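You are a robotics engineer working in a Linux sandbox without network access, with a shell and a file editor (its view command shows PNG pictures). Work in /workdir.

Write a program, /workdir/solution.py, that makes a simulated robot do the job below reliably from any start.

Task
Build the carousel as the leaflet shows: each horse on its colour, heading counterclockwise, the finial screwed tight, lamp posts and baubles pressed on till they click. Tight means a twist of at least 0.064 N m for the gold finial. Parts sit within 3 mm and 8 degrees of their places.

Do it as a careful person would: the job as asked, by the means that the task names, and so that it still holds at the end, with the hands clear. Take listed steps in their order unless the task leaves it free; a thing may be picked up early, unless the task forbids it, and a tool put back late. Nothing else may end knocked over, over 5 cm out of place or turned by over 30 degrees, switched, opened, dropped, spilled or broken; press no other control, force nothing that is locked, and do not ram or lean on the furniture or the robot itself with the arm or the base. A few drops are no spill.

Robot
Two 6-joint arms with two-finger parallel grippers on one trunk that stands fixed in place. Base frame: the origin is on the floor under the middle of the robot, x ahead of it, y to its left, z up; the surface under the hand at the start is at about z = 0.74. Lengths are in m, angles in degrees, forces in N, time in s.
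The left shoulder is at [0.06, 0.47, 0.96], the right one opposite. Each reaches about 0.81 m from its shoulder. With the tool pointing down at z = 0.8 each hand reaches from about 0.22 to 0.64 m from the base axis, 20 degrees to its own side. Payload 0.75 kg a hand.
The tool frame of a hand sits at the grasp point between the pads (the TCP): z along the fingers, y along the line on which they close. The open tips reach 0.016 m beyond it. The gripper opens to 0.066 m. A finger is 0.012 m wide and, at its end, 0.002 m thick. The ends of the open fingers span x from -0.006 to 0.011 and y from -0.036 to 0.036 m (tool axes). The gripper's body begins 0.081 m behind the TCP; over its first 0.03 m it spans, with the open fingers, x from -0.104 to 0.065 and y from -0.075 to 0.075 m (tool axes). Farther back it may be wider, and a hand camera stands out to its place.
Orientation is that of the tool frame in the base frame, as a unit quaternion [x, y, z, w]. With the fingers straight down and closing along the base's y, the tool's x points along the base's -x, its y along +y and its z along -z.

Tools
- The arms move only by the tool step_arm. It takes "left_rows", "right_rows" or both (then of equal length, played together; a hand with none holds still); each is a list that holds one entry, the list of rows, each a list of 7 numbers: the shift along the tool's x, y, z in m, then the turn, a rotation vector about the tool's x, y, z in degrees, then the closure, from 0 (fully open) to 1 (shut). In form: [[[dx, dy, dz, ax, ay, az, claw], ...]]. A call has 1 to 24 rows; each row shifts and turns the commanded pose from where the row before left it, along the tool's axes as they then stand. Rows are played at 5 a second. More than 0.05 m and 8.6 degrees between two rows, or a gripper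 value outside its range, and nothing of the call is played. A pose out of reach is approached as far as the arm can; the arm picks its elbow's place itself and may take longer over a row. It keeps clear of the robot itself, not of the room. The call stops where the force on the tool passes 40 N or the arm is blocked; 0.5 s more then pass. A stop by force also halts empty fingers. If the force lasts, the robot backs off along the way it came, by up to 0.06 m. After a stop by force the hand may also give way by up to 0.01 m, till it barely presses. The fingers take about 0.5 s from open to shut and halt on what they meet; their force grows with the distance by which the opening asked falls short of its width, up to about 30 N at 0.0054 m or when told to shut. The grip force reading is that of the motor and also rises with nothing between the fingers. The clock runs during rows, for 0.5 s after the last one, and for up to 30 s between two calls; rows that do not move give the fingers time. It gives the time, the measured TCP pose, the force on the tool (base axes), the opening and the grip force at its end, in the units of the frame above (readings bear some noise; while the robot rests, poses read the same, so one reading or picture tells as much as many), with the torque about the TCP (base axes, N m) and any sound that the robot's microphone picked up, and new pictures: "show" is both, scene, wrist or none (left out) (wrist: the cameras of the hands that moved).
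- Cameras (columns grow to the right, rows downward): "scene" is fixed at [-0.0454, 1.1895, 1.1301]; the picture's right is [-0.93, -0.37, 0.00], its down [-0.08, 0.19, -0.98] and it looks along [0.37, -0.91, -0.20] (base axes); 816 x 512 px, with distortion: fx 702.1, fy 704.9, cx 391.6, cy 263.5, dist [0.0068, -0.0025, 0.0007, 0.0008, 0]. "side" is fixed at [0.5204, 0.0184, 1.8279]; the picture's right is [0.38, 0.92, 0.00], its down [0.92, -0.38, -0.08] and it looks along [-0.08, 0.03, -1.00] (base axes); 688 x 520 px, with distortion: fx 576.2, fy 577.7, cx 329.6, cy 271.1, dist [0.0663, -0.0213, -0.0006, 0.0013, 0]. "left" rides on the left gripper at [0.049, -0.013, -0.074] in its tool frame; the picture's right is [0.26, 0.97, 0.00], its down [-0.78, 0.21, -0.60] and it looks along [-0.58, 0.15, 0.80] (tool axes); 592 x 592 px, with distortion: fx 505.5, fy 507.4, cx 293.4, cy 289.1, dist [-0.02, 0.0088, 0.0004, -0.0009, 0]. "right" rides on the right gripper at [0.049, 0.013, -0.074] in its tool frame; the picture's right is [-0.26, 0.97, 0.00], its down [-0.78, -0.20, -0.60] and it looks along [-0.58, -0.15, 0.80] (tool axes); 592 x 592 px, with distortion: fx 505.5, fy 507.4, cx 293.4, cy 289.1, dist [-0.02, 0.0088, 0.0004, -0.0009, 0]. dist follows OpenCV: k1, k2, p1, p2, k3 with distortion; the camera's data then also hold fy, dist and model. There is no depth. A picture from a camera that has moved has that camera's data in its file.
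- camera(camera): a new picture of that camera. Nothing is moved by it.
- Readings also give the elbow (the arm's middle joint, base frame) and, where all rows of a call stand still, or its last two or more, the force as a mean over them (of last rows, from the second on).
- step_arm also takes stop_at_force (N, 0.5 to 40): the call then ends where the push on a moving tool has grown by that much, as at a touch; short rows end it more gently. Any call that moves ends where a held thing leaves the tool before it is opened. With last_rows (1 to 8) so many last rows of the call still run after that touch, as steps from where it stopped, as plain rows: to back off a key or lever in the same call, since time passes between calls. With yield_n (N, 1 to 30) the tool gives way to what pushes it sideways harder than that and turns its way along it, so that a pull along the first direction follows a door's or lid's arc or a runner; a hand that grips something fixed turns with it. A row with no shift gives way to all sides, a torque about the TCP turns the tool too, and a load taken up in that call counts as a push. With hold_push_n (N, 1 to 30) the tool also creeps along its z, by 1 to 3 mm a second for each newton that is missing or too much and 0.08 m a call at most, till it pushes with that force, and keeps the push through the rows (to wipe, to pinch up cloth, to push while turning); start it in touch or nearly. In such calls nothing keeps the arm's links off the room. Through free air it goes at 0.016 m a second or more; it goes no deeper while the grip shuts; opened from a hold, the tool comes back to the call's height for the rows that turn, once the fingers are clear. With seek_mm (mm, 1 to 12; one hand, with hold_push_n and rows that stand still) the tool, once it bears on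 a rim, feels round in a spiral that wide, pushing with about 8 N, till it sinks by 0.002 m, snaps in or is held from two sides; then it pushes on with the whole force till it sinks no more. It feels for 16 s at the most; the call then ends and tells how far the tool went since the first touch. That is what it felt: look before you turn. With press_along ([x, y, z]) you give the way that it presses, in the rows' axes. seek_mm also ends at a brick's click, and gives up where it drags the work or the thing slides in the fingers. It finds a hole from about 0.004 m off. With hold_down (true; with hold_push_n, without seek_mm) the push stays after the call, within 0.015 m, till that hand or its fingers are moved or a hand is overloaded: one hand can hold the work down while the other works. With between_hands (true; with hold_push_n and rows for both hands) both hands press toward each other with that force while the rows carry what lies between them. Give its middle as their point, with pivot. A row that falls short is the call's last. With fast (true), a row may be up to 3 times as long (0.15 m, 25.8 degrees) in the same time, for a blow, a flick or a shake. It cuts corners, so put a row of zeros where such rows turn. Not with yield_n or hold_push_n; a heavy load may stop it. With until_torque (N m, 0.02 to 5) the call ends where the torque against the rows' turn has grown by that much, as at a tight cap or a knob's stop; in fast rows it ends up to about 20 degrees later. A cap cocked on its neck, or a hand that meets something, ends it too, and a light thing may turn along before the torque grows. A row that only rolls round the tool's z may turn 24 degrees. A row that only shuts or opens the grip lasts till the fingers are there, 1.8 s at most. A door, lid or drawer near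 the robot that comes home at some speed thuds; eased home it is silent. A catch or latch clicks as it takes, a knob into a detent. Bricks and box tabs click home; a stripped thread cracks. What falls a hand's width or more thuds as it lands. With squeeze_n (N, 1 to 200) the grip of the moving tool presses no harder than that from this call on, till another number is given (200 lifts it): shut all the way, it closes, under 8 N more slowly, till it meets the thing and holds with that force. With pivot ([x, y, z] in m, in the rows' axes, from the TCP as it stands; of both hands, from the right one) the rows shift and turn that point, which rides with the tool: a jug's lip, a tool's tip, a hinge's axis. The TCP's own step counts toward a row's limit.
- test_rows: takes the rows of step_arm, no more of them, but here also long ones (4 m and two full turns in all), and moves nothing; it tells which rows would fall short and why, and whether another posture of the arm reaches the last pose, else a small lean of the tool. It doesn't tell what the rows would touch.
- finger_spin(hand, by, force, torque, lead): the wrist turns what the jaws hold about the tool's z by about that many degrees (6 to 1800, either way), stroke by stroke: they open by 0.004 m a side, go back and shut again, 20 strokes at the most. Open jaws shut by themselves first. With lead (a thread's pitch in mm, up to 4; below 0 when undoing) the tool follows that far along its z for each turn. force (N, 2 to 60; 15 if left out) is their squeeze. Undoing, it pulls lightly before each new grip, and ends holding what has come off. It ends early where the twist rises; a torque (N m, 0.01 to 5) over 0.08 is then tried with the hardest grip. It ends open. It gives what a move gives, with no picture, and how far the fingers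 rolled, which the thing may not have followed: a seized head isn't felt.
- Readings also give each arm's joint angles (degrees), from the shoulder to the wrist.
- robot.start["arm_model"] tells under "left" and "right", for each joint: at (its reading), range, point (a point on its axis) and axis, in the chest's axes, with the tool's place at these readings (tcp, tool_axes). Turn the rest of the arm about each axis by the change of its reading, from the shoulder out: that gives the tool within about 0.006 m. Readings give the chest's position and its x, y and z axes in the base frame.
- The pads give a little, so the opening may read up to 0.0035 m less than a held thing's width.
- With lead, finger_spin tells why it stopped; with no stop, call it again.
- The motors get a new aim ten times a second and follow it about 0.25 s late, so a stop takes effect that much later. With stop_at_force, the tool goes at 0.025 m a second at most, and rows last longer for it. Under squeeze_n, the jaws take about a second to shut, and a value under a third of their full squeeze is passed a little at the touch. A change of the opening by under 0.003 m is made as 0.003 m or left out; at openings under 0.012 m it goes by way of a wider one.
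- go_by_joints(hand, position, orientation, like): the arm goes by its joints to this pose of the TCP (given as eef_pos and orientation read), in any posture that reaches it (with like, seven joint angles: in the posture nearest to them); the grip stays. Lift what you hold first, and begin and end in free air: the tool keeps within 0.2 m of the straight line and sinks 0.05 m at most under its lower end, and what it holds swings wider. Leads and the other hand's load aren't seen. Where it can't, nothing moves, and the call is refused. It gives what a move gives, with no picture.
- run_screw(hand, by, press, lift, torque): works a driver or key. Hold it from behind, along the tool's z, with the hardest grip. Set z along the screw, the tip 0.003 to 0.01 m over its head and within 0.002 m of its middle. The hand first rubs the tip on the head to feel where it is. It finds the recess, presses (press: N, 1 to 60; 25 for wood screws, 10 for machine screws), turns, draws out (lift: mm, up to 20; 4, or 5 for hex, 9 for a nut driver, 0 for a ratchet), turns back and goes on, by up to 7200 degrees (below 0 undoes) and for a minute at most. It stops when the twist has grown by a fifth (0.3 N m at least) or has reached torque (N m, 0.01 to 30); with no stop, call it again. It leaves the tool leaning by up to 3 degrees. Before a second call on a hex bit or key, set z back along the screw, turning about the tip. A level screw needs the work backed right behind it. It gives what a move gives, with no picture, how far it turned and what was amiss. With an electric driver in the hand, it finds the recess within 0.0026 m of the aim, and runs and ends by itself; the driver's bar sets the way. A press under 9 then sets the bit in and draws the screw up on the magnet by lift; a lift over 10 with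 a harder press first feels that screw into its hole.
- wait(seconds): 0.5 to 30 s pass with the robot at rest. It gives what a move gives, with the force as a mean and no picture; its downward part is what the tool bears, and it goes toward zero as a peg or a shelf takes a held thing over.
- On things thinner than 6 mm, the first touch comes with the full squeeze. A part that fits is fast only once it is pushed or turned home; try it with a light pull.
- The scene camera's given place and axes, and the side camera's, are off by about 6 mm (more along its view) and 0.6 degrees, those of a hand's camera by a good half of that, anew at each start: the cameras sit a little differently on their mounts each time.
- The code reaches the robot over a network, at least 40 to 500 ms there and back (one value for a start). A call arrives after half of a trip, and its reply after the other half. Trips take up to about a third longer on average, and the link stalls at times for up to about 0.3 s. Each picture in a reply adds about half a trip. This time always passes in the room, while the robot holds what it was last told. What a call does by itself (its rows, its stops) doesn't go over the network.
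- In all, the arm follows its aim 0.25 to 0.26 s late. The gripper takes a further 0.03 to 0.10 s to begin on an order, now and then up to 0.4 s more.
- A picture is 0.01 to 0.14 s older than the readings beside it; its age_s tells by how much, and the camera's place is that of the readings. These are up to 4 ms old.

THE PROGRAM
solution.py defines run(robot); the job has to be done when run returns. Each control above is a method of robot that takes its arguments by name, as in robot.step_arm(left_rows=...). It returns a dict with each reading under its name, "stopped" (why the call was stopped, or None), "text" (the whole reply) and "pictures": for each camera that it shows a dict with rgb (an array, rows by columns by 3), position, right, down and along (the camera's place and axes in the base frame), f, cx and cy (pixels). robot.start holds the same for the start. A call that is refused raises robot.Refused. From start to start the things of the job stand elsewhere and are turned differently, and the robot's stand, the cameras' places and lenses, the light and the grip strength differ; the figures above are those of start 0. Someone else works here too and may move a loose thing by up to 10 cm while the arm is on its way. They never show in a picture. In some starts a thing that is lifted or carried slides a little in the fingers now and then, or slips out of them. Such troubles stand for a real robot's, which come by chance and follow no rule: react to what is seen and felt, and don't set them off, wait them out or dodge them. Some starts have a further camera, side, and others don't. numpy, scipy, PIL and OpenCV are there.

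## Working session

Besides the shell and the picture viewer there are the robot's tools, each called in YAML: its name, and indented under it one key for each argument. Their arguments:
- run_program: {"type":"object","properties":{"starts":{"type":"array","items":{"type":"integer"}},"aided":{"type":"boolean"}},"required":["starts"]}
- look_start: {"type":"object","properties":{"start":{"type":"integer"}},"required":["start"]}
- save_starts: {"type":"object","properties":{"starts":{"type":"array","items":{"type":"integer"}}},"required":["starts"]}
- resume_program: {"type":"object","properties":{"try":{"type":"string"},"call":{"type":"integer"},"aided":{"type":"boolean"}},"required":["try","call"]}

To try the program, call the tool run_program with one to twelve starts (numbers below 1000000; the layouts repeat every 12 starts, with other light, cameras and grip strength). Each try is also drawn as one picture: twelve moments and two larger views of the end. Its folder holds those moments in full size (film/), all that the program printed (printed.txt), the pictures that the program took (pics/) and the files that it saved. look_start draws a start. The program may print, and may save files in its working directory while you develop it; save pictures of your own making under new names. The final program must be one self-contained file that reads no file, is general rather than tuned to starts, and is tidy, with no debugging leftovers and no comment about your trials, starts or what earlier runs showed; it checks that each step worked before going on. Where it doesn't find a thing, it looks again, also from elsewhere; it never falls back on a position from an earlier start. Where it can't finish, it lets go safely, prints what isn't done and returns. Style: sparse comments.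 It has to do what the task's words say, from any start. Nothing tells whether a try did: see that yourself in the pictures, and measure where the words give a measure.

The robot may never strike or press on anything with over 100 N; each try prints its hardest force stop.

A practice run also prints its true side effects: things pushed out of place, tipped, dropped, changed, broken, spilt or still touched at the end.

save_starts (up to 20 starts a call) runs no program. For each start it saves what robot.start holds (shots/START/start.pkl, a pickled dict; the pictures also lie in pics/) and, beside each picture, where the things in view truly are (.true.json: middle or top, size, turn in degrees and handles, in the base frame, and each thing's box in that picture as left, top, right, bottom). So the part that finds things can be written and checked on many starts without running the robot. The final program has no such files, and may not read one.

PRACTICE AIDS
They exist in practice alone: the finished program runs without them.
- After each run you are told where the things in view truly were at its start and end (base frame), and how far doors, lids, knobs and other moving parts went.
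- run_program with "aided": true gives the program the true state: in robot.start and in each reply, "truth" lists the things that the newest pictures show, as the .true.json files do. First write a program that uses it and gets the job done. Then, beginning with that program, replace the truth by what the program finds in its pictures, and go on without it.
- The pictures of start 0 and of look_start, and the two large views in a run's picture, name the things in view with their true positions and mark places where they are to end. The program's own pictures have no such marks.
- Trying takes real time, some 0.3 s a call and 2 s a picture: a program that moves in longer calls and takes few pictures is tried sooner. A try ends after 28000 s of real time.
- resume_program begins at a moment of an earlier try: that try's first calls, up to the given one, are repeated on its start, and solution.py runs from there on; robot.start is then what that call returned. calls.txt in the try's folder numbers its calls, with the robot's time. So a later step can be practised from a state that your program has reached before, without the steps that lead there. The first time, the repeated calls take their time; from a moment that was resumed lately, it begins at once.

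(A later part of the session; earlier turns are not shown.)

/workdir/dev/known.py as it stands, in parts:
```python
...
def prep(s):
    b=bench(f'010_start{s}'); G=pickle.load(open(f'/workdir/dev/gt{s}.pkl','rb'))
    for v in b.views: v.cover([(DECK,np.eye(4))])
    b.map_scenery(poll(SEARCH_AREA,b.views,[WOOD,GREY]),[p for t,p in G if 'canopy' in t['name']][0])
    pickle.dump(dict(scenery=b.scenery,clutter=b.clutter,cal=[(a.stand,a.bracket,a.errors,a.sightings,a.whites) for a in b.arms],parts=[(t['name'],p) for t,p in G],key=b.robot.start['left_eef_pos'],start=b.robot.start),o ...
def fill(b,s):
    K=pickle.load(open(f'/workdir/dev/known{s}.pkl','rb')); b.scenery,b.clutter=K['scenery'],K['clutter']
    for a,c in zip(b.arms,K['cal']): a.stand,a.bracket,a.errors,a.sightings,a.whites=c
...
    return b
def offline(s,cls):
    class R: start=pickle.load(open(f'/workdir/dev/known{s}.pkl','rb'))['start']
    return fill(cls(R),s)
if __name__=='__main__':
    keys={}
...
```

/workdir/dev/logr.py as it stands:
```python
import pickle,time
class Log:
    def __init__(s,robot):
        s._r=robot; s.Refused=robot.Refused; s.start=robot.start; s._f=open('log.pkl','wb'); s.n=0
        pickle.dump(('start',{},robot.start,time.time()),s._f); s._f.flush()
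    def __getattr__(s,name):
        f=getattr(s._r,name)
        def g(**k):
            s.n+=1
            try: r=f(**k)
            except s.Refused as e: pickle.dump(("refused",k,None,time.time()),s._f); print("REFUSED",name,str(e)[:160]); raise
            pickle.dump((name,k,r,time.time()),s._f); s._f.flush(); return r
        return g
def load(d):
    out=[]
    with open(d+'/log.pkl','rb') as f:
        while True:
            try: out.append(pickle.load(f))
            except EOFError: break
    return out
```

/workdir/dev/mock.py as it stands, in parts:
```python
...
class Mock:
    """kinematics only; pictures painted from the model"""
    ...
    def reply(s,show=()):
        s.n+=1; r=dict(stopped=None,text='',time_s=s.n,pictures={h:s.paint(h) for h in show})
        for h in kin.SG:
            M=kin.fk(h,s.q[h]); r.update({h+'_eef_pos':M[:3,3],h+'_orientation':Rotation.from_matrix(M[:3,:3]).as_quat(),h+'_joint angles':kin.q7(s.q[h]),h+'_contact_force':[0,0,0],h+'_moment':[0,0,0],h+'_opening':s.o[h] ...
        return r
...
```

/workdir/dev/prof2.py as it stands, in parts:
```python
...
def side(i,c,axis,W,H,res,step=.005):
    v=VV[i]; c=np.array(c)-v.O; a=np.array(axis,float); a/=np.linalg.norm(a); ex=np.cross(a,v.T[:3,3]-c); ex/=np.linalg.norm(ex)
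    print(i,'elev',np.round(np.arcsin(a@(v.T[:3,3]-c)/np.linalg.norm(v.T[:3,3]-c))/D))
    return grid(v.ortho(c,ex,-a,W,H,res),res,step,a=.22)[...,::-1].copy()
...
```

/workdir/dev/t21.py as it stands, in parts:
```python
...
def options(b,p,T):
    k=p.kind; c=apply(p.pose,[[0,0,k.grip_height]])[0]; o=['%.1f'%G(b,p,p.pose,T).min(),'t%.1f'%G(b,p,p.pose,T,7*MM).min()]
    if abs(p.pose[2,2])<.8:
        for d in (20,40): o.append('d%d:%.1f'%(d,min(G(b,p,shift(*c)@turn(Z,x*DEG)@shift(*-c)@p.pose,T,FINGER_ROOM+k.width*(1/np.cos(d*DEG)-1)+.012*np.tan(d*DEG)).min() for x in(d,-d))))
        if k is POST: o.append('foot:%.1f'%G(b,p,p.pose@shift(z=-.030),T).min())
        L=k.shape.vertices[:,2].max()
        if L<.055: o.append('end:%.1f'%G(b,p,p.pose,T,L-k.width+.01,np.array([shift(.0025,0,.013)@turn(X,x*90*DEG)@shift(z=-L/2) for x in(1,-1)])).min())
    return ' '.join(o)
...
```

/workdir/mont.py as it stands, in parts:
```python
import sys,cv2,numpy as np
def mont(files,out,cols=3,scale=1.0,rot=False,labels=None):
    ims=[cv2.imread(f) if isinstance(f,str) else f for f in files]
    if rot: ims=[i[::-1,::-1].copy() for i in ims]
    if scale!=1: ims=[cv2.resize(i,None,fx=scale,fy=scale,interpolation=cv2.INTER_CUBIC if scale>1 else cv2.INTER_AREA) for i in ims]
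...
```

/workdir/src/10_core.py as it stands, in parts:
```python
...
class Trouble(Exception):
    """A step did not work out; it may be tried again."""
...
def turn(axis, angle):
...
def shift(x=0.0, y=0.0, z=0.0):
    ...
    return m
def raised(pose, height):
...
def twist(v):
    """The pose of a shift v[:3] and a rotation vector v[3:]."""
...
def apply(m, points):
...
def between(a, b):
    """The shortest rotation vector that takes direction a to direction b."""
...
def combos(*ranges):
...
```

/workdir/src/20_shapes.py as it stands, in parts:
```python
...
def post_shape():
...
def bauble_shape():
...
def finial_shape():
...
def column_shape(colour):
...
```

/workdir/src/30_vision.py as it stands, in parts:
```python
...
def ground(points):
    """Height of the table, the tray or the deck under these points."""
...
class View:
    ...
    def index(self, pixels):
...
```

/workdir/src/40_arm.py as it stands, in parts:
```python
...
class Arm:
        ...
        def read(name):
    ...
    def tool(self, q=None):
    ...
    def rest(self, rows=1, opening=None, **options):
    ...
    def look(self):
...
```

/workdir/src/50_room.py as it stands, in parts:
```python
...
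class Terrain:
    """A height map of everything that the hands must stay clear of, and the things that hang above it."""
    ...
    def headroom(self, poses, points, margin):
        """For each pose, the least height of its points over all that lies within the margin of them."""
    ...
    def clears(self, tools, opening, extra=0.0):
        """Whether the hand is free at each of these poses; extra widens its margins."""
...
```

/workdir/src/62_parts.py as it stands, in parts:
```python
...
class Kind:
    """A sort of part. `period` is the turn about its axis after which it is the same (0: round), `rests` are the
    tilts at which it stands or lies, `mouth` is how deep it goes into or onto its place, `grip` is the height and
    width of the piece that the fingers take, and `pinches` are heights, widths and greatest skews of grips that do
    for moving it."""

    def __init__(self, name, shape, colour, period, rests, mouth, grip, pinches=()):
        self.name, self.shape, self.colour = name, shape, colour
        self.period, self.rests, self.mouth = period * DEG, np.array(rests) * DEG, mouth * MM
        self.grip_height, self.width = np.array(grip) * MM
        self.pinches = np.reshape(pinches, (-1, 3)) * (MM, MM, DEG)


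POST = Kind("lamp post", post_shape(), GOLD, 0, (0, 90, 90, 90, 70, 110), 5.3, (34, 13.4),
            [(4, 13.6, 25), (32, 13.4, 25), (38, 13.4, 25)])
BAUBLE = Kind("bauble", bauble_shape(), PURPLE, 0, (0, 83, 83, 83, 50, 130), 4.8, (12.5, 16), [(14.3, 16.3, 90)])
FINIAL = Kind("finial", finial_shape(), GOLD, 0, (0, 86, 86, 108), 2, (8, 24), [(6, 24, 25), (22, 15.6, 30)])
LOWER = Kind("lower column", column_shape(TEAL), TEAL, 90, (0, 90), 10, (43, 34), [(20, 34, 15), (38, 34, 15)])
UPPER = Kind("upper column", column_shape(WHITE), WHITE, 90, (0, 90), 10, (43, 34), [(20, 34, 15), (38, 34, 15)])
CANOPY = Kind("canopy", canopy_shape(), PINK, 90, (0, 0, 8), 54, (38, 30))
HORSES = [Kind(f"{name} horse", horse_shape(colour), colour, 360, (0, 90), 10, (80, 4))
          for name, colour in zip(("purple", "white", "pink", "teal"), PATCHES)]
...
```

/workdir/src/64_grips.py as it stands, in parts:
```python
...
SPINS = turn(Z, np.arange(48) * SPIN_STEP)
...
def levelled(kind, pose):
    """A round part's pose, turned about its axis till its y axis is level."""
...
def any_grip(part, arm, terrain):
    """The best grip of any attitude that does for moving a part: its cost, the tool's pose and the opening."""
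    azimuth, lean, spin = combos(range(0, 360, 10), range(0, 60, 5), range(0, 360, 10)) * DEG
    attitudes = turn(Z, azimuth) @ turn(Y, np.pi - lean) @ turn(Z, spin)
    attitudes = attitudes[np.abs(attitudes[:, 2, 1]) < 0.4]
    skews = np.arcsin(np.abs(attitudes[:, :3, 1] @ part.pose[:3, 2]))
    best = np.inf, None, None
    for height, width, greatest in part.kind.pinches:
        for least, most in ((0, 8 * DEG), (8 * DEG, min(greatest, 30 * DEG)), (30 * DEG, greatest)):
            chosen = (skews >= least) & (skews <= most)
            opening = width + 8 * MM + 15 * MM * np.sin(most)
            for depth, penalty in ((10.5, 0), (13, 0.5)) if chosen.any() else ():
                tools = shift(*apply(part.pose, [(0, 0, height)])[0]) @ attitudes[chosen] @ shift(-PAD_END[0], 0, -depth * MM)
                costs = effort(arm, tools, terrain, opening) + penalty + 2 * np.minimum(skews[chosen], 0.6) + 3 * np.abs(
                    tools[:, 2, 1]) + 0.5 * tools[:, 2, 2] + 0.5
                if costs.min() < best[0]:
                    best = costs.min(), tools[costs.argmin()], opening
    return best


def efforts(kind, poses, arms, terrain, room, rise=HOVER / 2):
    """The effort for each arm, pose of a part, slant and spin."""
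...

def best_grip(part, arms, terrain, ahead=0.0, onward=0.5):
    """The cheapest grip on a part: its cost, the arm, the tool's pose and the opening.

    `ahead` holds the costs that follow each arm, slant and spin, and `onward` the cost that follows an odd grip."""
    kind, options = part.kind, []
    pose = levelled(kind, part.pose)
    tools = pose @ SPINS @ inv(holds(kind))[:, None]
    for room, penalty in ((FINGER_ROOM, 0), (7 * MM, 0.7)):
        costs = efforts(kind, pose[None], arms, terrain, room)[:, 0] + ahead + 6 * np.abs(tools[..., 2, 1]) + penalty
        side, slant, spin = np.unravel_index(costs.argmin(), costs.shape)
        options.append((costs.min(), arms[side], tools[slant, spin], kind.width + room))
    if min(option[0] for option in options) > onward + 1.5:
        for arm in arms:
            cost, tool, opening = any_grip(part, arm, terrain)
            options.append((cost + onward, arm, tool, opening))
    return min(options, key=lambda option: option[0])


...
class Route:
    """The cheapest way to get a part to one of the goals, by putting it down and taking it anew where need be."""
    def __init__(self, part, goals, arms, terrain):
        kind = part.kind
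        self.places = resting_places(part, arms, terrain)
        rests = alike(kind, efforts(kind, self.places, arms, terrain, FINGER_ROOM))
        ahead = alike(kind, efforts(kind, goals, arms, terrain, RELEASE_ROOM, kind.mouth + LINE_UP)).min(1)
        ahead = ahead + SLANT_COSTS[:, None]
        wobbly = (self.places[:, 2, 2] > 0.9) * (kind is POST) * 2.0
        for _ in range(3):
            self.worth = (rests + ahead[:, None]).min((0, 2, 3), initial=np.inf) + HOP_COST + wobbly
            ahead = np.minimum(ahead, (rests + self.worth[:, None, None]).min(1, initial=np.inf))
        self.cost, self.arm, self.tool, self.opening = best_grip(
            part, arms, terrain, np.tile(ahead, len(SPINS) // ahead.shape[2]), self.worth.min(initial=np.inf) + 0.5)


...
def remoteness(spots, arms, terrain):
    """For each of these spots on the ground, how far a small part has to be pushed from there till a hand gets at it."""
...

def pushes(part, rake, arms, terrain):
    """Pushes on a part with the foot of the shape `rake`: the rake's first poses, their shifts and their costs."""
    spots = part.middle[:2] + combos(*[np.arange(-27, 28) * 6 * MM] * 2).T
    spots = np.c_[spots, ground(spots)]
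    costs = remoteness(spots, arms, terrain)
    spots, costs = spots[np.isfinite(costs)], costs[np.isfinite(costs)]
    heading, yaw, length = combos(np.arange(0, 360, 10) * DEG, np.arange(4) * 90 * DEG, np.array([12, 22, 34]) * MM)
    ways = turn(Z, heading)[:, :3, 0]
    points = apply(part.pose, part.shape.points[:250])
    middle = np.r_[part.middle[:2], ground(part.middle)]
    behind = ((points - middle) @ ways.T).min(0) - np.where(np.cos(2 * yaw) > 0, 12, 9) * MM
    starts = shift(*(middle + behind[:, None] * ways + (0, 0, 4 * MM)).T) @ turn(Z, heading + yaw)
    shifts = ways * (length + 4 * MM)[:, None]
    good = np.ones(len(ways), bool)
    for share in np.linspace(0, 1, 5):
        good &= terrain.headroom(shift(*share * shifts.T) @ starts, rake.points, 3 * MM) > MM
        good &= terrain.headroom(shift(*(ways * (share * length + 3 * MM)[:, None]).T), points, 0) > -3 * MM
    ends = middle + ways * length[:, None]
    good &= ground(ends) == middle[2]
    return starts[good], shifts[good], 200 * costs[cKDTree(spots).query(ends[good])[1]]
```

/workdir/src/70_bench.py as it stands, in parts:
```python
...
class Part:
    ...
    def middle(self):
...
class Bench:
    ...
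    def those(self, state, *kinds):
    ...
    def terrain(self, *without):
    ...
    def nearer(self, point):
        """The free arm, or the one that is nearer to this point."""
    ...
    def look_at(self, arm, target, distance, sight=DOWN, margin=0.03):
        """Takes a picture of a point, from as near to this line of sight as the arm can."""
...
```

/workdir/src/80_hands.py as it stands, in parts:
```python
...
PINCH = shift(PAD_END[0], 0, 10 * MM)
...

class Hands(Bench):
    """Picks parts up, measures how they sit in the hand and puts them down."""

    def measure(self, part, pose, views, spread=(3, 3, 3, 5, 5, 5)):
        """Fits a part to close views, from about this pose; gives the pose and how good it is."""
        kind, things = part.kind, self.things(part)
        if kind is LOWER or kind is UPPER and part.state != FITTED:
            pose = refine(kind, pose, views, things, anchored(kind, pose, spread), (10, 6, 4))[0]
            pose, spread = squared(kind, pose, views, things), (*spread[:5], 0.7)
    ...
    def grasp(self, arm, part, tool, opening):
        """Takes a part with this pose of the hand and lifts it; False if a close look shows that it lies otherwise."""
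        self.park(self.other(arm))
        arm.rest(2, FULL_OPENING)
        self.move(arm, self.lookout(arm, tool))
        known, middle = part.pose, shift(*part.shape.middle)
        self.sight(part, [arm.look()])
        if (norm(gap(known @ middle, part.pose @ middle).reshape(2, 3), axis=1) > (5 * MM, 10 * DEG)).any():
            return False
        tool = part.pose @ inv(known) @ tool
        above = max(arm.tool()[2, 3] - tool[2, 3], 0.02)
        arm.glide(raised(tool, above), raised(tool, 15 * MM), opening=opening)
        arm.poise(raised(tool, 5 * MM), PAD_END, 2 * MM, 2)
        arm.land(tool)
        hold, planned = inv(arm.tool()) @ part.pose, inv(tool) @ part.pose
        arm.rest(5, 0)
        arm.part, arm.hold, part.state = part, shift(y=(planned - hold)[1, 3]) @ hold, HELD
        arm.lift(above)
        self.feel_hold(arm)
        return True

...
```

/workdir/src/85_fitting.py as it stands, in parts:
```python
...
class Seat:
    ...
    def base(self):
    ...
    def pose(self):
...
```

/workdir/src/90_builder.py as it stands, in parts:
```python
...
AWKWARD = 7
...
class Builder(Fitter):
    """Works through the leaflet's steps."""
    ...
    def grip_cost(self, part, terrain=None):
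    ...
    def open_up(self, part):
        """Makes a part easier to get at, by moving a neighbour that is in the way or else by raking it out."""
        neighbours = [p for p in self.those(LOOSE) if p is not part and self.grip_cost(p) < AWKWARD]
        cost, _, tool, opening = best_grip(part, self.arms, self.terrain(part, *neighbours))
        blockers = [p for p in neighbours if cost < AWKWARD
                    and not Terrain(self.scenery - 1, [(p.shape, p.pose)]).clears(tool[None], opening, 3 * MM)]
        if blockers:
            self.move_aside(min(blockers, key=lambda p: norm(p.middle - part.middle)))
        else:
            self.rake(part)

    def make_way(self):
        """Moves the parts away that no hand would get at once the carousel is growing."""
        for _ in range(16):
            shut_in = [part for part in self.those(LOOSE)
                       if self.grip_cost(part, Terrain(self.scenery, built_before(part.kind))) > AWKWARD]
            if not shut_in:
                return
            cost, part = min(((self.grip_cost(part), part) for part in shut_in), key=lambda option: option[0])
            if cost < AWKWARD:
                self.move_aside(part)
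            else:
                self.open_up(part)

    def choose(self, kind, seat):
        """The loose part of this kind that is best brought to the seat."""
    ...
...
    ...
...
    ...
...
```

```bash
        there = [part for part in self.those(FITTED, kind) if norm((part.pose - seat.pose)[:3, 3]) < 0.02]
        part = there[0] if there else self.set_in(kind, seat)
        if kind in (POST, BAUBLE) and self.clicks() > self.clicks_before:
            return
        miss = self.inspect(part, seat)
        if kind is FINIAL:
            miss[2] = max(miss[2], 0)
        if norm(miss[:3]) > 2.6 * MM or norm(miss[3:5]) > 4.5 * DEG or abs(miss[5]) > 6.5 * DEG:
            part.state = LOOSE
            raise Trouble(f"the {kind.name} does not sit well")
        if kind is FINIAL:
            self.screw(part, seat)
        elif kind in (POST, BAUBLE):
            self.thumb(part)
            if self.clicks() == self.clicks_before:
                raise Trouble(f"the {kind.name} does not click")
            part.pose = seat.pose

    def recover(self):
        """Lifts the hands out of the work, empties them and looks for what is missing."""
        for arm in self.arms:
            if np.abs(arm.q - PARKED).max() > 6 * DEG:
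                arm.lift(HOVER / 2 + (arm.part.kind.mouth if arm.part else 0))
        for arm in self.arms:
            if arm.part:
                self.set_aside(arm)

    def persist(self, job, *arguments, tries=6):
        for attempt in range(1, tries + 1):
            try:
                if attempt > 1:
                    self.recover()
                    self.find()
                return job(*arguments)
            except Trouble as trouble:
                print(f"Trouble: {trouble}.")
                if attempt == tries:
                    raise

    def build(self):
        self.survey()
        self.persist(self.make_way)
        for step in STEPS:
            self.persist(self.step, *step)
            self.done += 1

    def withdraw(self):
        if any(arm.part for arm in self.arms):
            self.recover()
        for arm in sorted(self.arms, key=lambda arm: -norm(arm.tool()[:2, 3])):
            self.park(arm)


def run(robot):
    builder = Builder(robot)
    for job in (builder.build, builder.withdraw):
        try:
            job()
        except (Trouble, robot.Refused) as trouble:
            print(f"Giving up: {trouble}.")
    undone = [kind.name for kind, _, _ in STEPS[builder.done:]]
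    print("Not done: " + ", ".join(undone) + "." if undone else "The carousel is built.")
EOF
cat > build.py <<'EOF'
import glob
open('/workdir/solution.py','w').write('\n'.join(open(f).read() for f in sorted(glob.glob('/workdir/src/[0-9]*.py'))))
EOF
cd dev; python3 - <<'EOF'
s=open('known.py').read()
s=s.replace("b.parts=[Part(KINDS[n],levelled(KINDS[n],p)) for n,p in K['parts']]; b.layout=s; return b",
"""b.parts=[Part(KINDS[n]) for n,p in K['parts']]; b.layout=s
    for part,(n,p) in zip(b.parts,K['parts']): part.pose,part.state=levelled(part.kind,p),LOOSE
    return b""")
open('known.py','w').write(s)
s=open('replay.py').read()
s=s.replace("b=Bench(r);","b=Builder(r); b.views=[];")
open('replay.py','w').write(s)
EOF
cat > t30.py <<'EOF'
from x import *
for s in map(int,sys.argv[1:]):
    b=offline(s,Builder); t0=time.process_time(); line=''
    for p in b.parts:
        now=b.grip_cost(p); later=b.grip_cost(p,Terrain(b.scenery,built_before(p.kind)))
        if max(now,later)>3: line+=' | %s(%d,%d) %.1f %.1f'%(p.kind.name[:4],*p.middle[:2]/MM,now,later)
    print(s,'%.0fs'%(time.process_time()-t0),line)
EOF
(python3 t30.py 0 1 2 3 4 5 > a.txt 2>&1 &) ; python3 t30.py 6 7 8 9 10 11 > b.txt 2>&1; sleep 10; cat a.txt b.txt
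```

```text
0 4s  | lamp(128,-168) inf inf | baub(104,-26) inf inf | baub(140,13) inf inf
1 3s  | baub(113,19) inf inf
2 3s  | lamp(129,-238) inf inf
3 5s  | lamp(138,-167) inf inf | lamp(110,-7) inf inf
4 4s 
5 5s  | lamp(137,-84) inf inf | lamp(142,-178) 3.1 2.9 | baub(105,13) inf inf | baub(145,132) 5.6 5.6
6 6s  | lamp(118,66) inf inf | baub(136,105) inf inf
7 5s  | lamp(75,-148) inf inf | baub(111,-144) 3.6 3.6
8 3s  | baub(136,75) inf inf
9 3s  | baub(116,27) inf inf
10 5s  | lamp(109,49) inf inf | baub(151,244) 3.6 3.6
11 7s  | baub(113,37) inf inf | baub(115,-40) 0.1 inf
```

```bash
cd /workdir; wc -l src/*.py; cd dev; cat > t31.py <<'EOF'
from x import *
for s,xy in ((2,(129,-238)),(3,(138,-167)),(6,(118,66)),(7,(75,-148)),(0,(128,-168)),(5,(137,-84))):
    b=offline(s,Builder); p=min(b.parts,key=lambda p:norm(p.middle[:2]/MM-xy))
    print(s,np.round(p.middle/MM),'axis',np.round(p.pose[:3,2],2),'dist',[round(norm(a.base[:2,3]-p.middle[:2]),3) for a in b.arms],'alone %.1f'%b.grip_cost(p,Terrain(b.scenery,[DECK_IN_PLACE])),'bare %.1f'%b.grip_cost(p,Terrain(np.float32(ground(FLOOR_PLAN)))))
EOF
python3 t31.py
```

```text
   101 src/10_core.py
   182 src/20_shapes.py
   246 src/30_vision.py
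   271 src/40_arm.py
   165 src/50_room.py
    40 src/60_deck.py
   200 src/62_parts.py
   200 src/64_grips.py
   178 src/70_bench.py
   153 src/80_hands.py
   208 src/85_fitting.py
   188 src/90_builder.py
  2132 total
2 [ 129. -239.  -37.] axis [ 0.67 -0.65 -0.36] dist [np.float64(0.851), np.float64(0.68)] alone inf bare inf
3 [ 139. -167.  -43.] axis [0.21 0.98 0.  ] dist [np.float64(0.948), np.float64(0.635)] alone inf bare inf
6 [119.  66. -31.] axis [ 0.79  0.61 -0.02] dist [np.float64(0.71), np.float64(0.793)] alone inf bare inf
7 [  75. -148.  -31.] axis [-0.58  0.82 -0.  ] dist [np.float64(0.752), np.float64(0.681)] alone inf bare inf
0 [ 128. -168.  -37.] axis [ 0.76 -0.52 -0.38] dist [np.float64(0.799), np.float64(0.71)] alone inf bare inf
5 [137. -84. -43.] axis [ 0. -1.  0.] dist [np.float64(0.824), np.float64(0.716)] alone inf bare inf
```

```bash
cd /workdir/dev; cat > dry.py <<'EOF'
"""dry run of the planning on a kinematic mock, no vision"""
from x import *
from mock import Mock
import traceback
class M(Mock):
    def step_arm(s,show=None,**k):
        r=Mock.step_arm(s,None,**k); s.t=getattr(s,'t',0)+.8
        for h in ('left','right'):
            if h+'_rows' in k: s.t+=.2*len(k[h+'_rows'][0])
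            if s.o[h]<1e-4: r[h+'_opening']=s.width
        return r
    def go_by_joints(s,**k):
        s.t=getattr(s,'t',0)+2.2; r=Mock.go_by_joints(s,**k)
        for h in ('left','right'):
            if s.o[h]<1e-4: r[h+'_opening']=s.width
        return r
class V:
    screens=[]
    def cover(s,*a): pass
Arm.look=lambda arm:(arm.rest(),V())[1]
class Dry(Builder):
    n=0; log=''
    def say(s,t): s.log+=t+' '
    def sight(s,p,v): pass
    def feel_hold(s,a): pass
    def witness(s,w): return w.look()
    def register(s,v,seat): return v
    def measure(s,p,pose,v,spread=None):
        if p.kind is FINIAL and spread==(1.5,1.5,2,2,2,2): return raised(pose,-3*MM),.8
        return pose,.8
    def twist_once(s,arm,stroke,sq):
        Builder.twist_once(s,arm,stroke,sq); s.k=getattr(s,'k',0)+1
        if s.k==1: s.say('stroke%d'%((len(stroke)-1)*7.5))
        return s.k>2
    def survey(s): pass
    def find(s):
        for p in s.those(MISSING):
            spot=np.r_[p.middle[:2],ground(p.middle)]; s.look_at(s.nearer(spot),spot,.27); p.state=LOOSE; s.say('->(%d,%d)'%tuple(p.middle[:2]/MM))
    def clicks(s): return s.n
    def press(s,*a): s.n+=1
    def grasp(s,arm,part,tool,opening):
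        s.robot.width=.023 if part.kind is FINIAL else part.kind.width-MM
        s.say('%s:%s%d'%(''.join(w[:2] for w in part.kind.name.split()),arm.side[0],np.arccos(-tool[2,2])/DEG)); return Builder.grasp(s,arm,part,tool,opening)
    def put_down(s,arm,pose): s.say('v' if pose[2,2]>.9 else '_'); Builder.put_down(s,arm,pose)
    def rake(s,p): s.say('RAKE(%d,%d)'%tuple(p.middle[:2]/MM)); Builder.rake(s,p)
    def sink(s,arm,goal): s.say('=%d'%(np.arccos(-arm.tool()[2,2])/DEG)); Builder.sink(s,arm,goal)
    def recover(s): s.say('RECOVER'); Builder.recover(s)
import lib
lib.refine=lambda kind,start,*a,**k:(start,.8)
if __name__=='__main__':
  for s in map(int,sys.argv[1:]):
    r=M(s); r.start=pickle.load(open(f'/workdir/dev/known{s}.pkl','rb'))['start']; b=fill(Dry(r),s); t0=time.process_time()
    try: b.build(); b.withdraw()
    except Trouble as e: print('FAIL',e)
    except Exception: traceback.print_exc()
    print(s,'done',b.done,'cpu %.0f sim %.0f calls %d'%(time.process_time()-t0,r.t,r.n),b.log,flush=True)
EOF
(timeout 570 python3 dry.py 4 0 > a.txt 2>&1 &) ; timeout 570 python3 dry.py 1 5 > b.txt 2>&1; sleep 20; cat a.txt b.txt
```

```text
4 done 16 cpu 78 sim 982 calls 561 lapo:r14 _ lapo:l49 lapo:r14 _ lapo:r49 lapo:r36 lapo:r25 _ lapo:r49 puho:r15 v puho:r40 =40 whho:r39 =40 teho:r24 =25 piho:r25 =25 loco:r33 =32 upco:l33 =32 ca:l39 =39 fi:l52 =33 stroke90 ba:l49 ba:l35 ba:l31 ba:l38 
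Trouble: the lamp post cannot be pushed.
Trouble: the lamp post cannot be pushed.
Trouble: the lamp post cannot be pushed.
Trouble: the lamp post cannot be pushed.
Trouble: the lamp post cannot be pushed.
Trouble: the lamp post cannot be pushed.
FAIL the lamp post cannot be pushed
0 done 0 cpu 42 sim 10 calls 10 RAKE(128,-168) RECOVER RAKE(128,-168) RECOVER RAKE(128,-168) RECOVER RAKE(128,-168) RECOVER RAKE(128,-168) RECOVER RAKE(128,-168) 
1 done 16 cpu 106 sim 1121 calls 632 RAKE(113,19) teho:r46 ->(119,-18) ->(119,-56) v lapo:r29 _ lapo:r49 lapo:r14 _ lapo:r49 lapo:r20 _ lapo:r49 lapo:r40 _ lapo:r36 puho:r24 =24 whho:r24 =24 teho:r15 =14 piho:r14 =14 loco:r14 =14 upco:r49 =39 ca:r32 =32 fi:l32 =54 stroke142 ba:l21 ba:l28 ba:l25 _ ba:r50 ba:r50 _ ba:r50 
Trouble: the lamp post cannot be pushed with this grip.
Trouble: the lamp post cannot be pushed.
Trouble: the lamp post cannot be pushed.
Trouble: the lamp post cannot be pushed.
Trouble: the lamp post cannot be pushed.
Trouble: the lamp post cannot be pushed.
FAIL the lamp post cannot be pushed
5 done 0 cpu 34 sim 143 calls 79 RAKE(137,-84) piho:r47 ->(137,-122) ->(137,-138) RECOVER v RAKE(137,-138) puho:r39 ->(134,-153) RECOVER v RAKE(134,-153) RECOVER RAKE(134,-153) RECOVER RAKE(134,-153) RECOVER RAKE(134,-153) 
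```

```bash
cd /workdir; python3 - <<'EOF'
p='src/62_parts.py'; s=open(p).read()
s=s.replace('''    width of the piece that the fingers take, and `pinches` are heights, widths and greatest skews of grips that do
    for moving it."""''','''    width of the piece that the fingers take, and `pinches` are height, width, least and greatest skew of the odd
    grips that do for moving it."""''')
s=s.replace("np.reshape(pinches, (-1, 3)) * (MM, MM, DEG)","np.reshape(pinches, (-1, 4)) * (MM, MM, DEG, DEG)")
i=s.index("POST = Kind"); j=s.index("CANOPY = Kind")
s=s[:i]+'''POST = Kind("lamp post", post_shape(), GOLD, 0, (0, 90, 90, 90, 70, 110), 5.3, (34, 13.4),
            [(4, 13.6, 0, 25), (32, 13.4, 0, 25), (38, 13.4, 0, 25), (23, 46, 78, 90)])
BAUBLE = Kind("bauble", bauble_shape(), PURPLE, 0, (0, 83, 83, 83, 50, 130), 4.8, (12.5, 16),
              [(14.3, 16.3, 0, 30), (14.3, 16.3, 30, 90)])
FINIAL = Kind("finial", finial_shape(), GOLD, 0, (0, 86, 86, 108), 2, (8, 24), [(6, 24, 0, 25), (22, 15.6, 0, 30)])
LOWER, UPPER = (Kind(f"{name} column", column_shape(colour), colour, 90, (0, 90), 10, (43, 34), [(30, 34, 0, 15)])
                for name, colour in (("lower", TEAL), ("upper", WHITE)))
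'''+s[j:]
open(p,'w').write(s)

p='src/64_grips.py'; s=open(p).read()
s=s.replace('''    for height, width, greatest in part.kind.pinches:
        for least, most in ((0, 8 * DEG), (8 * DEG, min(greatest, 30 * DEG)), (30 * DEG, greatest)):
            chosen = (skews >= least) & (skews <= most)
            opening = width + 8 * MM + 15 * MM * np.sin(most)
''','''    for height, width, least, greatest in part.kind.pinches:
        for most in (greatest,) if least else (8 * DEG, greatest):
            chosen = (skews >= least) & (skews <= most)
            opening = width + 8 * MM + 15 * MM * np.sin(most - least)
''')
i=s.index("def pushes(")
s=s[:i]+'''def pushes(part, rake, arms, terrain):
    """Pushes on a part with the foot of the shape `rake`: the rake's first poses, their shifts and their costs."""
    spots = part.middle[:2] + combos(*[np.arange(-27, 28) * 6 * MM] * 2).T
    spots = np.c_[spots, ground(spots)]
    costs = remoteness(spots, arms, terrain)
    spots, costs = spots[np.isfinite(costs)], costs[np.isfinite(costs)]
    heading, yaw, aside, length = combos(range(0, 360, 10), range(0, 360, 90), (-15, -8, -4, 0, 4, 8, 15), (12, 22, 34))
    half_length, half_width = np.where(yaw % 180 == 0, [[8], [5]], [[5], [8]]) * MM
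    lanes = shift(*part.middle[:2]) @ turn(Z, heading * DEG) @ shift(y=aside * MM)
    points = apply(part.pose, part.shape.points[:250])
    ahead, across, height = np.moveaxis(apply(inv(lanes), points), 2, 0)
    behind = np.where(np.abs(across) < half_width[:, None] + 3 * MM, ahead, 1).min(1) - half_length - 4 * MM
    starts = lanes @ shift(behind) @ turn(Z, yaw * DEG)
    starts = raised(starts, ground(starts[:, :3, 3]) + 4 * MM)
    met = (np.abs(across) < half_width[:, None] - MM) & (np.abs(height - starts[:, 2, 3:] - 5 * MM) < 4 * MM)
    good = met.sum(1) > 5
    shifts = lanes[:, :3, 0] * (length[:, None] + 4) * MM
    moves = lanes[:, :3, 0] * (length * (1 - np.abs(aside) / 22) * MM)[:, None]
    for share in np.linspace(0, 1, 5):
        good[good] = terrain.headroom(shift(*share * shifts[good].T) @ starts[good], rake.points, 3 * MM) > MM
        good[good] = terrain.headroom(shift(*(0.2 + share) * moves[good].T), points, 0) > -4 * MM
    ends = np.r_[part.middle[:2], ground(part.middle)] + moves[good]
    return starts[good], shifts[good], 200 * costs[cKDTree(spots).query(ends)[1]]
'''
open(p,'w').write(s)

p='src/80_hands.py'; s=open(p).read()
s=s.replace('''class Hands(Bench):''','''def clamped(hold):
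    """A part's pose in the hand once the pads have set its axis square to them or along them."""
    axis = hold[:3, 2]
    return PINCH @ twist(np.r_[0, 0, 0, between(axis, axis * ((0, 1, 0) if abs(axis[1]) > 0.9 else (1, 0, 1)))]) @ inv(PINCH) @ hold


class Hands(Bench):''')
s=s.replace("part, shift(y=(planned - hold)[1, 3]) @ hold, HELD","part, clamped(shift(y=(planned - hold)[1, 3]) @ hold), HELD")
open(p,'w').write(s)

p='src/90_builder.py'; s=open(p).read()
s=s.replace('''        blockers = [p for p in neighbours if cost < AWKWARD
                    and not Terrain(self.scenery - 1, [(p.shape, p.pose)]).clears(tool[None], opening, 3 * MM)]
''','''        if cost < AWKWARD:
            blockers = [p for p in neighbours
                        if not Terrain(self.scenery - 1, [(p.shape, p.pose)]).clears(tool[None], opening, 3 * MM)]
        else:
            blockers = [p for p in neighbours if norm(p.middle - part.middle) < 0.1]
''')
open(p,'w').write(s)
EOF
cd dev; (python3 t30.py 0 1 2 3 4 5 > a.txt 2>&1 &) ; python3 t30.py 6 7 8 9 10 11 > b.txt 2>&1; sleep 5; cat a.txt b.txt
```

```text
0 6s  | lamp(128,-168) inf inf | baub(104,-26) inf inf | baub(140,13) inf inf
1 5s  | baub(113,19) inf inf
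2 6s  | lamp(129,-238) 3.8 3.8
3 5s  | lamp(110,-7) inf inf
4 5s 
5 5s  | lamp(137,-84) inf inf | lamp(142,-178) 3.1 2.9 | baub(105,13) inf inf | baub(145,132) 5.6 5.6
6 6s  | lamp(118,66) 5.5 6.4 | baub(136,105) inf inf
7 5s  | lamp(75,-148) 3.8 2.4 | baub(111,-144) 3.6 3.6
8 5s  | baub(136,75) inf inf
9 5s  | baub(116,27) inf inf
10 5s  | lamp(109,49) inf inf | baub(151,244) 3.6 3.6
11 7s  | baub(113,37) inf inf | baub(115,-40) 0.1 inf
```

```bash
cd /workdir/dev; (timeout 1500 python3 dry.py 0 2 3 6 7 > a.txt 2>&1 &) ; timeout 570 python3 dry.py 5 8 9 10 11 > b.txt 2>&1; cat a.txt b.txt
```

```text
Trouble: the lamp post does not come into a useful grip.
Trouble: the lamp post does not come into a useful grip.
Trouble: the lamp post does not come into a useful grip.
Trouble: the lamp post does not come into a useful grip.
Trouble: the lamp post does not come into a useful grip.
Trouble: the lamp post does not come into a useful grip.
FAIL the lamp post does not come into a useful grip
0 done 3 cpu 433 sim 1524 calls 852 lapo:r15 _ RAKE(128,-168) whho:r47 ->(134,-205) ->(134,-243) _ RAKE(104,-26) teho:l39 ->(123,6) ->(116,43) v ba:l40 _ RAKE(140,13) teho:l39 ->(146,50) v ba:l35 v lapo:l42 lapo:r27 lapo:l15 _ lapo:l42 lapo:r45 _ lapo:l0 _ lapo:l0 _ lapo:l0 _ lapo:l0 _ lapo:l0 _ lapo:l0 _ RECOVER lapo:l0 _ lapo:l0 _ lapo:l0 _ lapo:l0 _ lapo:l0 _ lapo:l0 _ lapo:l0 _ RECOVER lapo:l0 _ lapo:l0 _ lapo:l0 _ lapo:l0 _ lapo:l0 _ lapo:l0 _ lapo:l0 _ RECOVER lapo:l0 _ lapo:l0 _ lapo:l0 _ lapo:l0 _ lapo:l0 _ lapo:l0 _ lapo:l0 _ RECOVER lapo:l0 _ lapo:l0 _ lapo:l0 _ lapo:l0 _ lapo:l0 _ lapo:l0 _ lapo:l0 _ RECOVER lapo:l0 _ lapo:l0 _ lapo:l0 _ lapo:l0 _ lapo:l0 _ lapo:l0 _ lapo:l0 _ 
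2 done 16 cpu 75 sim 996 calls 563 lapo:r14 _ lapo:l43 lapo:l40 lapo:r35 _ lapo:l14 lapo:r40 _ lapo:l43 puho:l25 =25 whho:l15 =14 teho:l25 =24 piho:r46 =47 loco:r50 v loco:l15 =15 upco:r54 =53 ca:l25 =24 fi:l45 =39 stroke142 ba:l7 ba:l25 ba:l15 ba:l29 
Trouble: the lamp post cannot be pushed.
Trouble: the lamp post cannot be pushed.
Trouble: the lamp post cannot be pushed.
Trouble: the lamp post cannot be pushed.
Trouble: the lamp post cannot be pushed.
Trouble: the lamp post cannot be pushed.
FAIL the lamp post cannot be pushed
3 done 0 cpu 27 sim 34 calls 21 lapo:r25 _ RAKE(110,-7) RECOVER RAKE(110,-7) RECOVER RAKE(110,-7) RECOVER RAKE(110,-7) RECOVER RAKE(110,-7) RECOVER RAKE(110,-7) 
Trouble: the bauble cannot be pushed.
Trouble: the bauble cannot be pushed.
Trouble: the bauble cannot be pushed.
Trouble: the bauble cannot be pushed.
Trouble: the bauble cannot be pushed.
Trouble: the bauble cannot be pushed.
FAIL the bauble cannot be pushed
5 done 0 cpu 62 sim 117 calls 64 lapo:r35 _ RAKE(137,-84) piho:r47 ->(137,-122) ->(143,-159) v RAKE(105,13) RECOVER RAKE(105,13) RECOVER RAKE(105,13) RECOVER RAKE(105,13) RECOVER RAKE(105,13) RECOVER RAKE(105,13) 
Trouble: the bauble does not come into a useful grip.
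Trouble: the bauble does not come into a useful grip.
Trouble: the bauble does not come into a useful grip.
Trouble: the bauble does not come into a useful grip.
Trouble: the bauble does not come into a useful grip.
Trouble: the bauble does not come into a useful grip.
FAIL the bauble does not come into a useful grip
8 done 15 cpu 184 sim 2096 calls 1184 RAKE(136,75) teho:l54 ->(136,113) ->(136,151) ->(143,188) v lapo:r0 _ lapo:l49 lapo:r16 lapo:r30 _ lapo:r50 lapo:r38 puho:r40 =40 whho:r39 =40 teho:r24 =25 piho:r25 =24 loco:r32 =33 upco:r33 =32 ca:l39 =39 fi:l39 =39 stroke90 ba:l7 ba:r25 _ ba:r50 ba:l35 _ ba:l50 ba:l29 _ ba:l0 _ ba:l0 _ ba:l0 _ ba:l0 _ ba:l0 _ ba:l0 _ RECOVER ba:l0 _ ba:l0 _ ba:l0 _ ba:l0 _ ba:l0 _ ba:l0 _ ba:l0 _ RECOVER ba:l0 _ ba:l0 _ ba:l0 _ ba:l0 _ ba:l0 _ ba:l0 _ ba:l0 _ RECOVER ba:l0 _ ba:l0 _ ba:l0 _ ba:l0 _ ba:l0 _ ba:l0 _ ba:l0 _ RECOVER ba:l0 _ ba:l0 _ ba:l0 _ ba:l0 _ ba:l0 _ ba:l0 _ ba:l0 _ RECOVER ba:l0 _ ba:l0 _ ba:l0 _ ba:l0 _ ba:l0 _ ba:l0 _ ba:l0 _ 
9 done 16 cpu 88 sim 1086 calls 616 RAKE(116,27) piho:l54 ->(109,64) v ba:l45 v lapo:l30 _ lapo:l14 lapo:r32 lapo:r0 _ lapo:r42 lapo:r4 _ lapo:l50 puho:r46 =47 whho:r39 =39 teho:r25 =25 piho:r24 =24 loco:r50 =39 upco:r33 =32 ca:l38 =47 fi:l15 _ fi:r53 =32 stroke82 ba:l10 ba:r24 ba:r31 ba:l22 
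Trouble: the left arm finds no free way.
Trouble: the left arm finds no free way.
10 done 16 cpu 94 sim 1246 calls 697 lapo:r35 _ RAKE(109,49) piho:r47 ->(109,11) ->(116,48) ->(122,11) ->(122,-26) v lapo:r35 _ lapo:r27 lapo:r29 _ lapo:r42 lapo:r36 lapo:r50 RECOVER v lapo:r15 puho:r24 =25 whho:r24 =25 teho:r14 =14 piho:r0 =0 loco:r15 =15 upco:r15 =14 ca:l54 =54 fi:l32 =54 stroke150 ba:l20 ba:l10 _ ba:r50 ba:r29 _ ba:r42 RECOVER v ba:r24 ba:l35 _ ba:r42 
Trouble: the left arm finds no free way.
11 done 16 cpu 124 sim 1153 calls 647 ba:r35 v RAKE(113,37) piho:r46 ->(120,0) ->(120,-38) v ba:r35 _ lapo:r15 _ lapo:r49 lapo:r0 _ lapo:r49 lapo:r0 RECOVER lapo:r0 _ lapo:r36 lapo:r28 puho:r25 =24 whho:r24 =25 teho:r14 =14 piho:r0 =0 loco:r14 =15 upco:r50 =39 ca:l62 =61 fi:l54 =53 stroke150 ba:r15 ba:r20 ba:l20 ba:l15 _ ba:r42 
```

```bash
cd /workdir; pkill -f dry.py; cat dev/a.txt | tail -3 | cut -c1-600; python3 - <<'EOF'
p='src/64_grips.py'; s=open(p).read()
s=s.replace("def best_grip(part, arms, terrain, ahead=0.0, onward=0.5):","def best_grip(part, arms, terrain, ahead=0.0, onward=(0.5, 0.5)):")
s=s.replace("and `onward` the cost that follows an odd grip.","`onward` those that follow each arm's odd grips.")
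s=s.replace('''    if min(option[0] for option in options) > onward + 1.5:
        for arm in arms:
            cost, tool, opening = any_grip(part, arm, terrain)
            options.append((cost + onward, arm, tool, opening))
''','''    for arm, later in zip(arms, onward):
        if min(option[0] for option in options) > later + 1.5:
            cost, tool, opening = any_grip(part, arm, terrain)
            options.append((cost + later, arm, tool, opening))
''')
s=s.replace('''        self.cost, self.arm, self.tool, self.opening = best_grip(
            part, arms, terrain, np.tile(ahead, len(SPINS) // ahead.shape[2]), self.worth.min(initial=np.inf) + 0.5)
''','''        same_tilt = np.abs(self.places[:, 2, 2] - part.pose[2, 2]) < 0.8 - 0.4 * (self.places[:, 2, 2] > 0.9)
        onward = (rests.min((2, 3)) + self.worth)[:, same_tilt].min(1, initial=np.inf) + 1
        self.cost, self.arm, self.tool, self.opening = best_grip(
            part, arms, terrain, np.tile(ahead, len(SPINS) // ahead.shape[2]), onward)
''')
s=s.replace('''    for share in np.linspace(0, 1, 5):
''','''    points = points[points[:, 2] > terrain.height(points, 0) - MM]
    for share in np.linspace(0, 1, 5):
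''')
open(p,'w').write(s)
p='dev/dry.py'; s=open(p).read()
s=s.replace("import lib\n","""import lib
_init=Trouble.__init__
def ti(s,*a):
    _init(s,*a); print('   at',' '.join(f.name for f in traceback.extract_stack()[4:-1]))
Trouble.__init__=ti
""")
open(p,'w').write(s)
EOF
cd dev; (timeout 560 python3 dry.py 0 3 11 > a.txt 2>&1 &) ; timeout 570 python3 dry.py 10 5 8 > b.txt 2>&1; sleep 30; cat a.txt b.txt
```

```text
Trouble: the lamp post cannot be pushed.
FAIL the lamp post cannot be pushed
3 done 0 cpu 27 sim 34 calls 21 lapo:r25 _ RAKE(110,-7) RECOVER RAKE(110,-7) RECOVER RAKE(110,-7) RECOVER RAKE(110,-7) RECOVER RAKE(110,-7) RECOVER RAKE(110,-7) 
   at set_in fetch
Trouble: no hand can bring the lamp post to its place.
   at set_in fetch
Trouble: no hand can bring the lamp post to its place.
   at set_in fetch
Trouble: no hand can bring the lamp post to its place.
   at set_in fetch
Trouble: no hand can bring the lamp post to its place.
   at set_in fetch
Trouble: no hand can bring the lamp post to its place.
   at set_in fetch
Trouble: no hand can bring the lamp post to its place.
FAIL no hand can bring the lamp post to its place
0 done 3 cpu 57 sim 505 calls 277 lapo:r15 _ RAKE(128,-168) whho:r47 ->(134,-205) ->(134,-243) _ RAKE(104,-26) teho:l39 ->(123,6) ->(116,43) v ba:l40 _ RAKE(140,13) teho:l39 ->(146,50) v ba:l35 v lapo:l42 lapo:r27 lapo:l15 _ lapo:l42 lapo:r45 _ RECOVER RECOVER RECOVER RECOVER RECOVER 
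   at open_up rake rake
Trouble: the lamp post cannot be pushed.
   at open_up rake rake
Trouble: the lamp post cannot be pushed.
   at open_up rake rake
Trouble: the lamp post cannot be pushed.
   at open_up rake rake
Trouble: the lamp post cannot be pushed.
   at open_up rake rake
Trouble: the lamp post cannot be pushed.
   at open_up rake rake
Trouble: the lamp post cannot be pushed.
FAIL the lamp post cannot be pushed
3 done 0 cpu 32 sim 34 calls 21 lapo:r25 _ RAKE(110,-7) RECOVER RAKE(110,-7) RECOVER RAKE(110,-7) RECOVER RAKE(110,-7) RECOVER RAKE(110,-7) RECOVER RAKE(110,-7) 
11 done 16 cpu 113 sim 1151 calls 645 ba:r35 v RAKE(113,37) piho:r46 ->(120,0) ->(120,-38) v ba:r35 _ lapo:r15 _ lapo:r49 lapo:r0 _ lapo:r49 lapo:r0 _ lapo:r36 lapo:r28 puho:r25 =24 whho:r24 =25 teho:r14 =14 piho:r0 =0 loco:r14 =14 upco:r50 =39 ca:l62 =61 fi:l54 =53 stroke150 ba:r15 ba:r20 ba:l20 ba:l10 _ ba:r50 
10 done 16 cpu 132 sim 1174 calls 656 lapo:r35 _ RAKE(109,49) piho:r47 ->(109,11) ->(109,37) ->(128,4) ->(147,-28) v lapo:r35 _ lapo:r28 lapo:r29 _ lapo:r42 lapo:r36 lapo:r50 puho:r24 =24 whho:r24 =25 teho:r14 =14 piho:r0 =0 loco:r15 =14 upco:r15 =14 ca:l54 =54 fi:l32 =54 stroke150 ba:l20 ba:l10 _ ba:r50 ba:r29 _ ba:r42 ba:l35 _ ba:r42 
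   at open_up rake rake
Trouble: the bauble cannot be pushed.
   at open_up rake rake
Trouble: the bauble cannot be pushed.
   at open_up rake rake
Trouble: the bauble cannot be pushed.
   at open_up rake rake
Trouble: the bauble cannot be pushed.
   at open_up rake rake
Trouble: the bauble cannot be pushed.
   at open_up rake rake
Trouble: the bauble cannot be pushed.
FAIL the bauble cannot be pushed
5 done 0 cpu 42 sim 115 calls 63 lapo:r35 _ RAKE(137,-84) piho:r47 ->(137,-122) ->(143,-159) v RAKE(105,13) RECOVER RAKE(105,13) RECOVER RAKE(105,13) RECOVER RAKE(105,13) RECOVER RAKE(105,13) RECOVER RAKE(105,13) 
   at set_in fetch
Trouble: no hand can bring the bauble to its place.
   at set_in fetch
Trouble: no hand can bring the bauble to its place.
   at set_in fetch
Trouble: no hand can bring the bauble to its place.
   at set_in fetch
Trouble: no hand can bring the bauble to its place.
   at set_in fetch
Trouble: no hand can bring the bauble to its place.
   at set_in fetch
Trouble: no hand can bring the bauble to its place.
FAIL no hand can bring the bauble to its place
8 done 15 cpu 89 sim 1057 calls 600 RAKE(136,75) teho:l54 ->(136,113) ->(136,151) ->(143,188) v lapo:r0 _ lapo:l49 lapo:r16 lapo:r30 _ lapo:r50 lapo:r38 puho:r40 =39 whho:r39 =39 teho:r24 =25 piho:r25 =24 loco:r32 =33 upco:r33 =32 ca:l39 =39 fi:l39 =40 stroke90 ba:l7 ba:r25 _ ba:r50 ba:l35 _ ba:l50 RECOVER RECOVER RECOVER RECOVER RECOVER 
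```

```bash
cd /workdir/dev; python3 - <<'EOF'
s=open('dry.py').read()
s=s.replace("except Trouble as e: print('FAIL',e)","except Trouble as e: print('FAIL',e); pickle.dump([(p.pose,p.state) for p in b.parts],open(f'fail{s}.pkl','wb'))")
s=s.replace("class Dry(Builder):","class Dry(Builder):\n    def persist(s,job,*a): return Builder.persist(s,job,*a,tries=3)")
open('dry.py','w').write(s)
EOF
(timeout 560 python3 dry.py 0 3 > a.txt 2>&1 &) ; timeout 570 python3 dry.py 8 5 > b.txt 2>&1
cat > t32.py <<'EOF'
from x import *
def failed(s):
    b=offline(s,Builder)
    for p,c in zip(b.parts,pickle.load(open(f'fail{s}.pkl','rb'))): p.pose,p.state=c
    return b
if __name__=='__main__':
  for s,k,goal in ((0,POST,shift(-.047,-.047)),(8,BAUBLE,shift(-.054,0,.1017))):
    b=failed(s); p=b.those(LOOSE,k)[0]; T=b.terrain(p); print(s,p.middle/MM,p.pose[:3,2])
    e=efforts(k,goal[None],b.arms,T,RELEASE_ROOM,k.mouth+LINE_UP)[:,0].min(2); print(np.round(SLANTS/DEG)); print(np.round(e,1))
    r=Route(p,goal[None],b.arms,T); print(r.cost,np.round(r.worth,1)); print(np.round(efforts(k,levelled(k,p.pose)[None],b.arms,T,FINGER_ROOM)[:,0].min(2),1))
EOF
python3 t32.py
```

```text
0 [-241.64  -57.32  -28.47] [ 0.36 -0.   -0.93]
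[   0.   15.   25.   33.   40.   47.   54.   62.   75.   90.  105.  120.  135.  -15.  -25.  -33.  -40.  -47.  -54.  -62.  -75.  -90. -105. -120. -135.]
[[1.  0.  0.  0.  0.  0.  0.  0.  inf inf inf inf inf 0.  0.  0.  0.  0.  0.  0.  0.  0.  inf inf inf]
 [inf inf 0.1 0.  0.  0.  0.  0.  inf inf inf inf inf inf 0.1 0.  0.  0.  0.  0.  0.3 inf inf inf inf]]
inf [5. 5. 5.]
[[inf inf inf inf inf inf inf inf inf inf inf 1.  0.  inf inf inf inf inf inf inf inf inf inf inf 0. ]
 [inf inf inf inf inf inf inf inf inf inf inf inf 0.8 inf inf inf inf inf inf inf inf inf inf inf 0.3]]
8 [134.08 241.11 -40.16] [ 0.49  0.4  -0.78]
[   0.   15.   25.   33.   40.   47.   54.   62.   75.   90.  105.  120.  135.  -15.  -25.  -33.  -40.  -47.  -54.  -62.  -75.  -90. -105. -120. -135.]
[[inf inf 1.  1.  1.  1.  1.  1.  1.  inf inf inf inf inf 1.  1.  1.  1.  1.  1.  1.  1.  inf inf inf]
 [inf 1.9 1.  1.  1.  1.  1.  1.  1.  1.9 inf inf inf inf 1.  1.  1.  1.  1.  1.  1.  1.  inf inf inf]]
inf [4.1 4.4 4.2 4.2 4.2 4.5 4.3 4.2 4.2 4.3 4.5 4.7 4.6 4.1 4.4 4.6 4.6 4.4 4.3 4.2 4.2 4.3 4.5 4.2 4.2 4.2 4.1 4.3 4.2 4.2 4.9 4.9 4.9 4.9 4.9 4.9 4.9 4.2 4.2]
[[inf inf inf inf inf inf inf inf inf inf inf inf inf inf inf inf inf inf inf inf inf inf inf inf inf]
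 [inf inf inf inf inf inf inf inf inf inf inf inf inf inf inf inf inf inf inf inf inf inf inf inf inf]]
```

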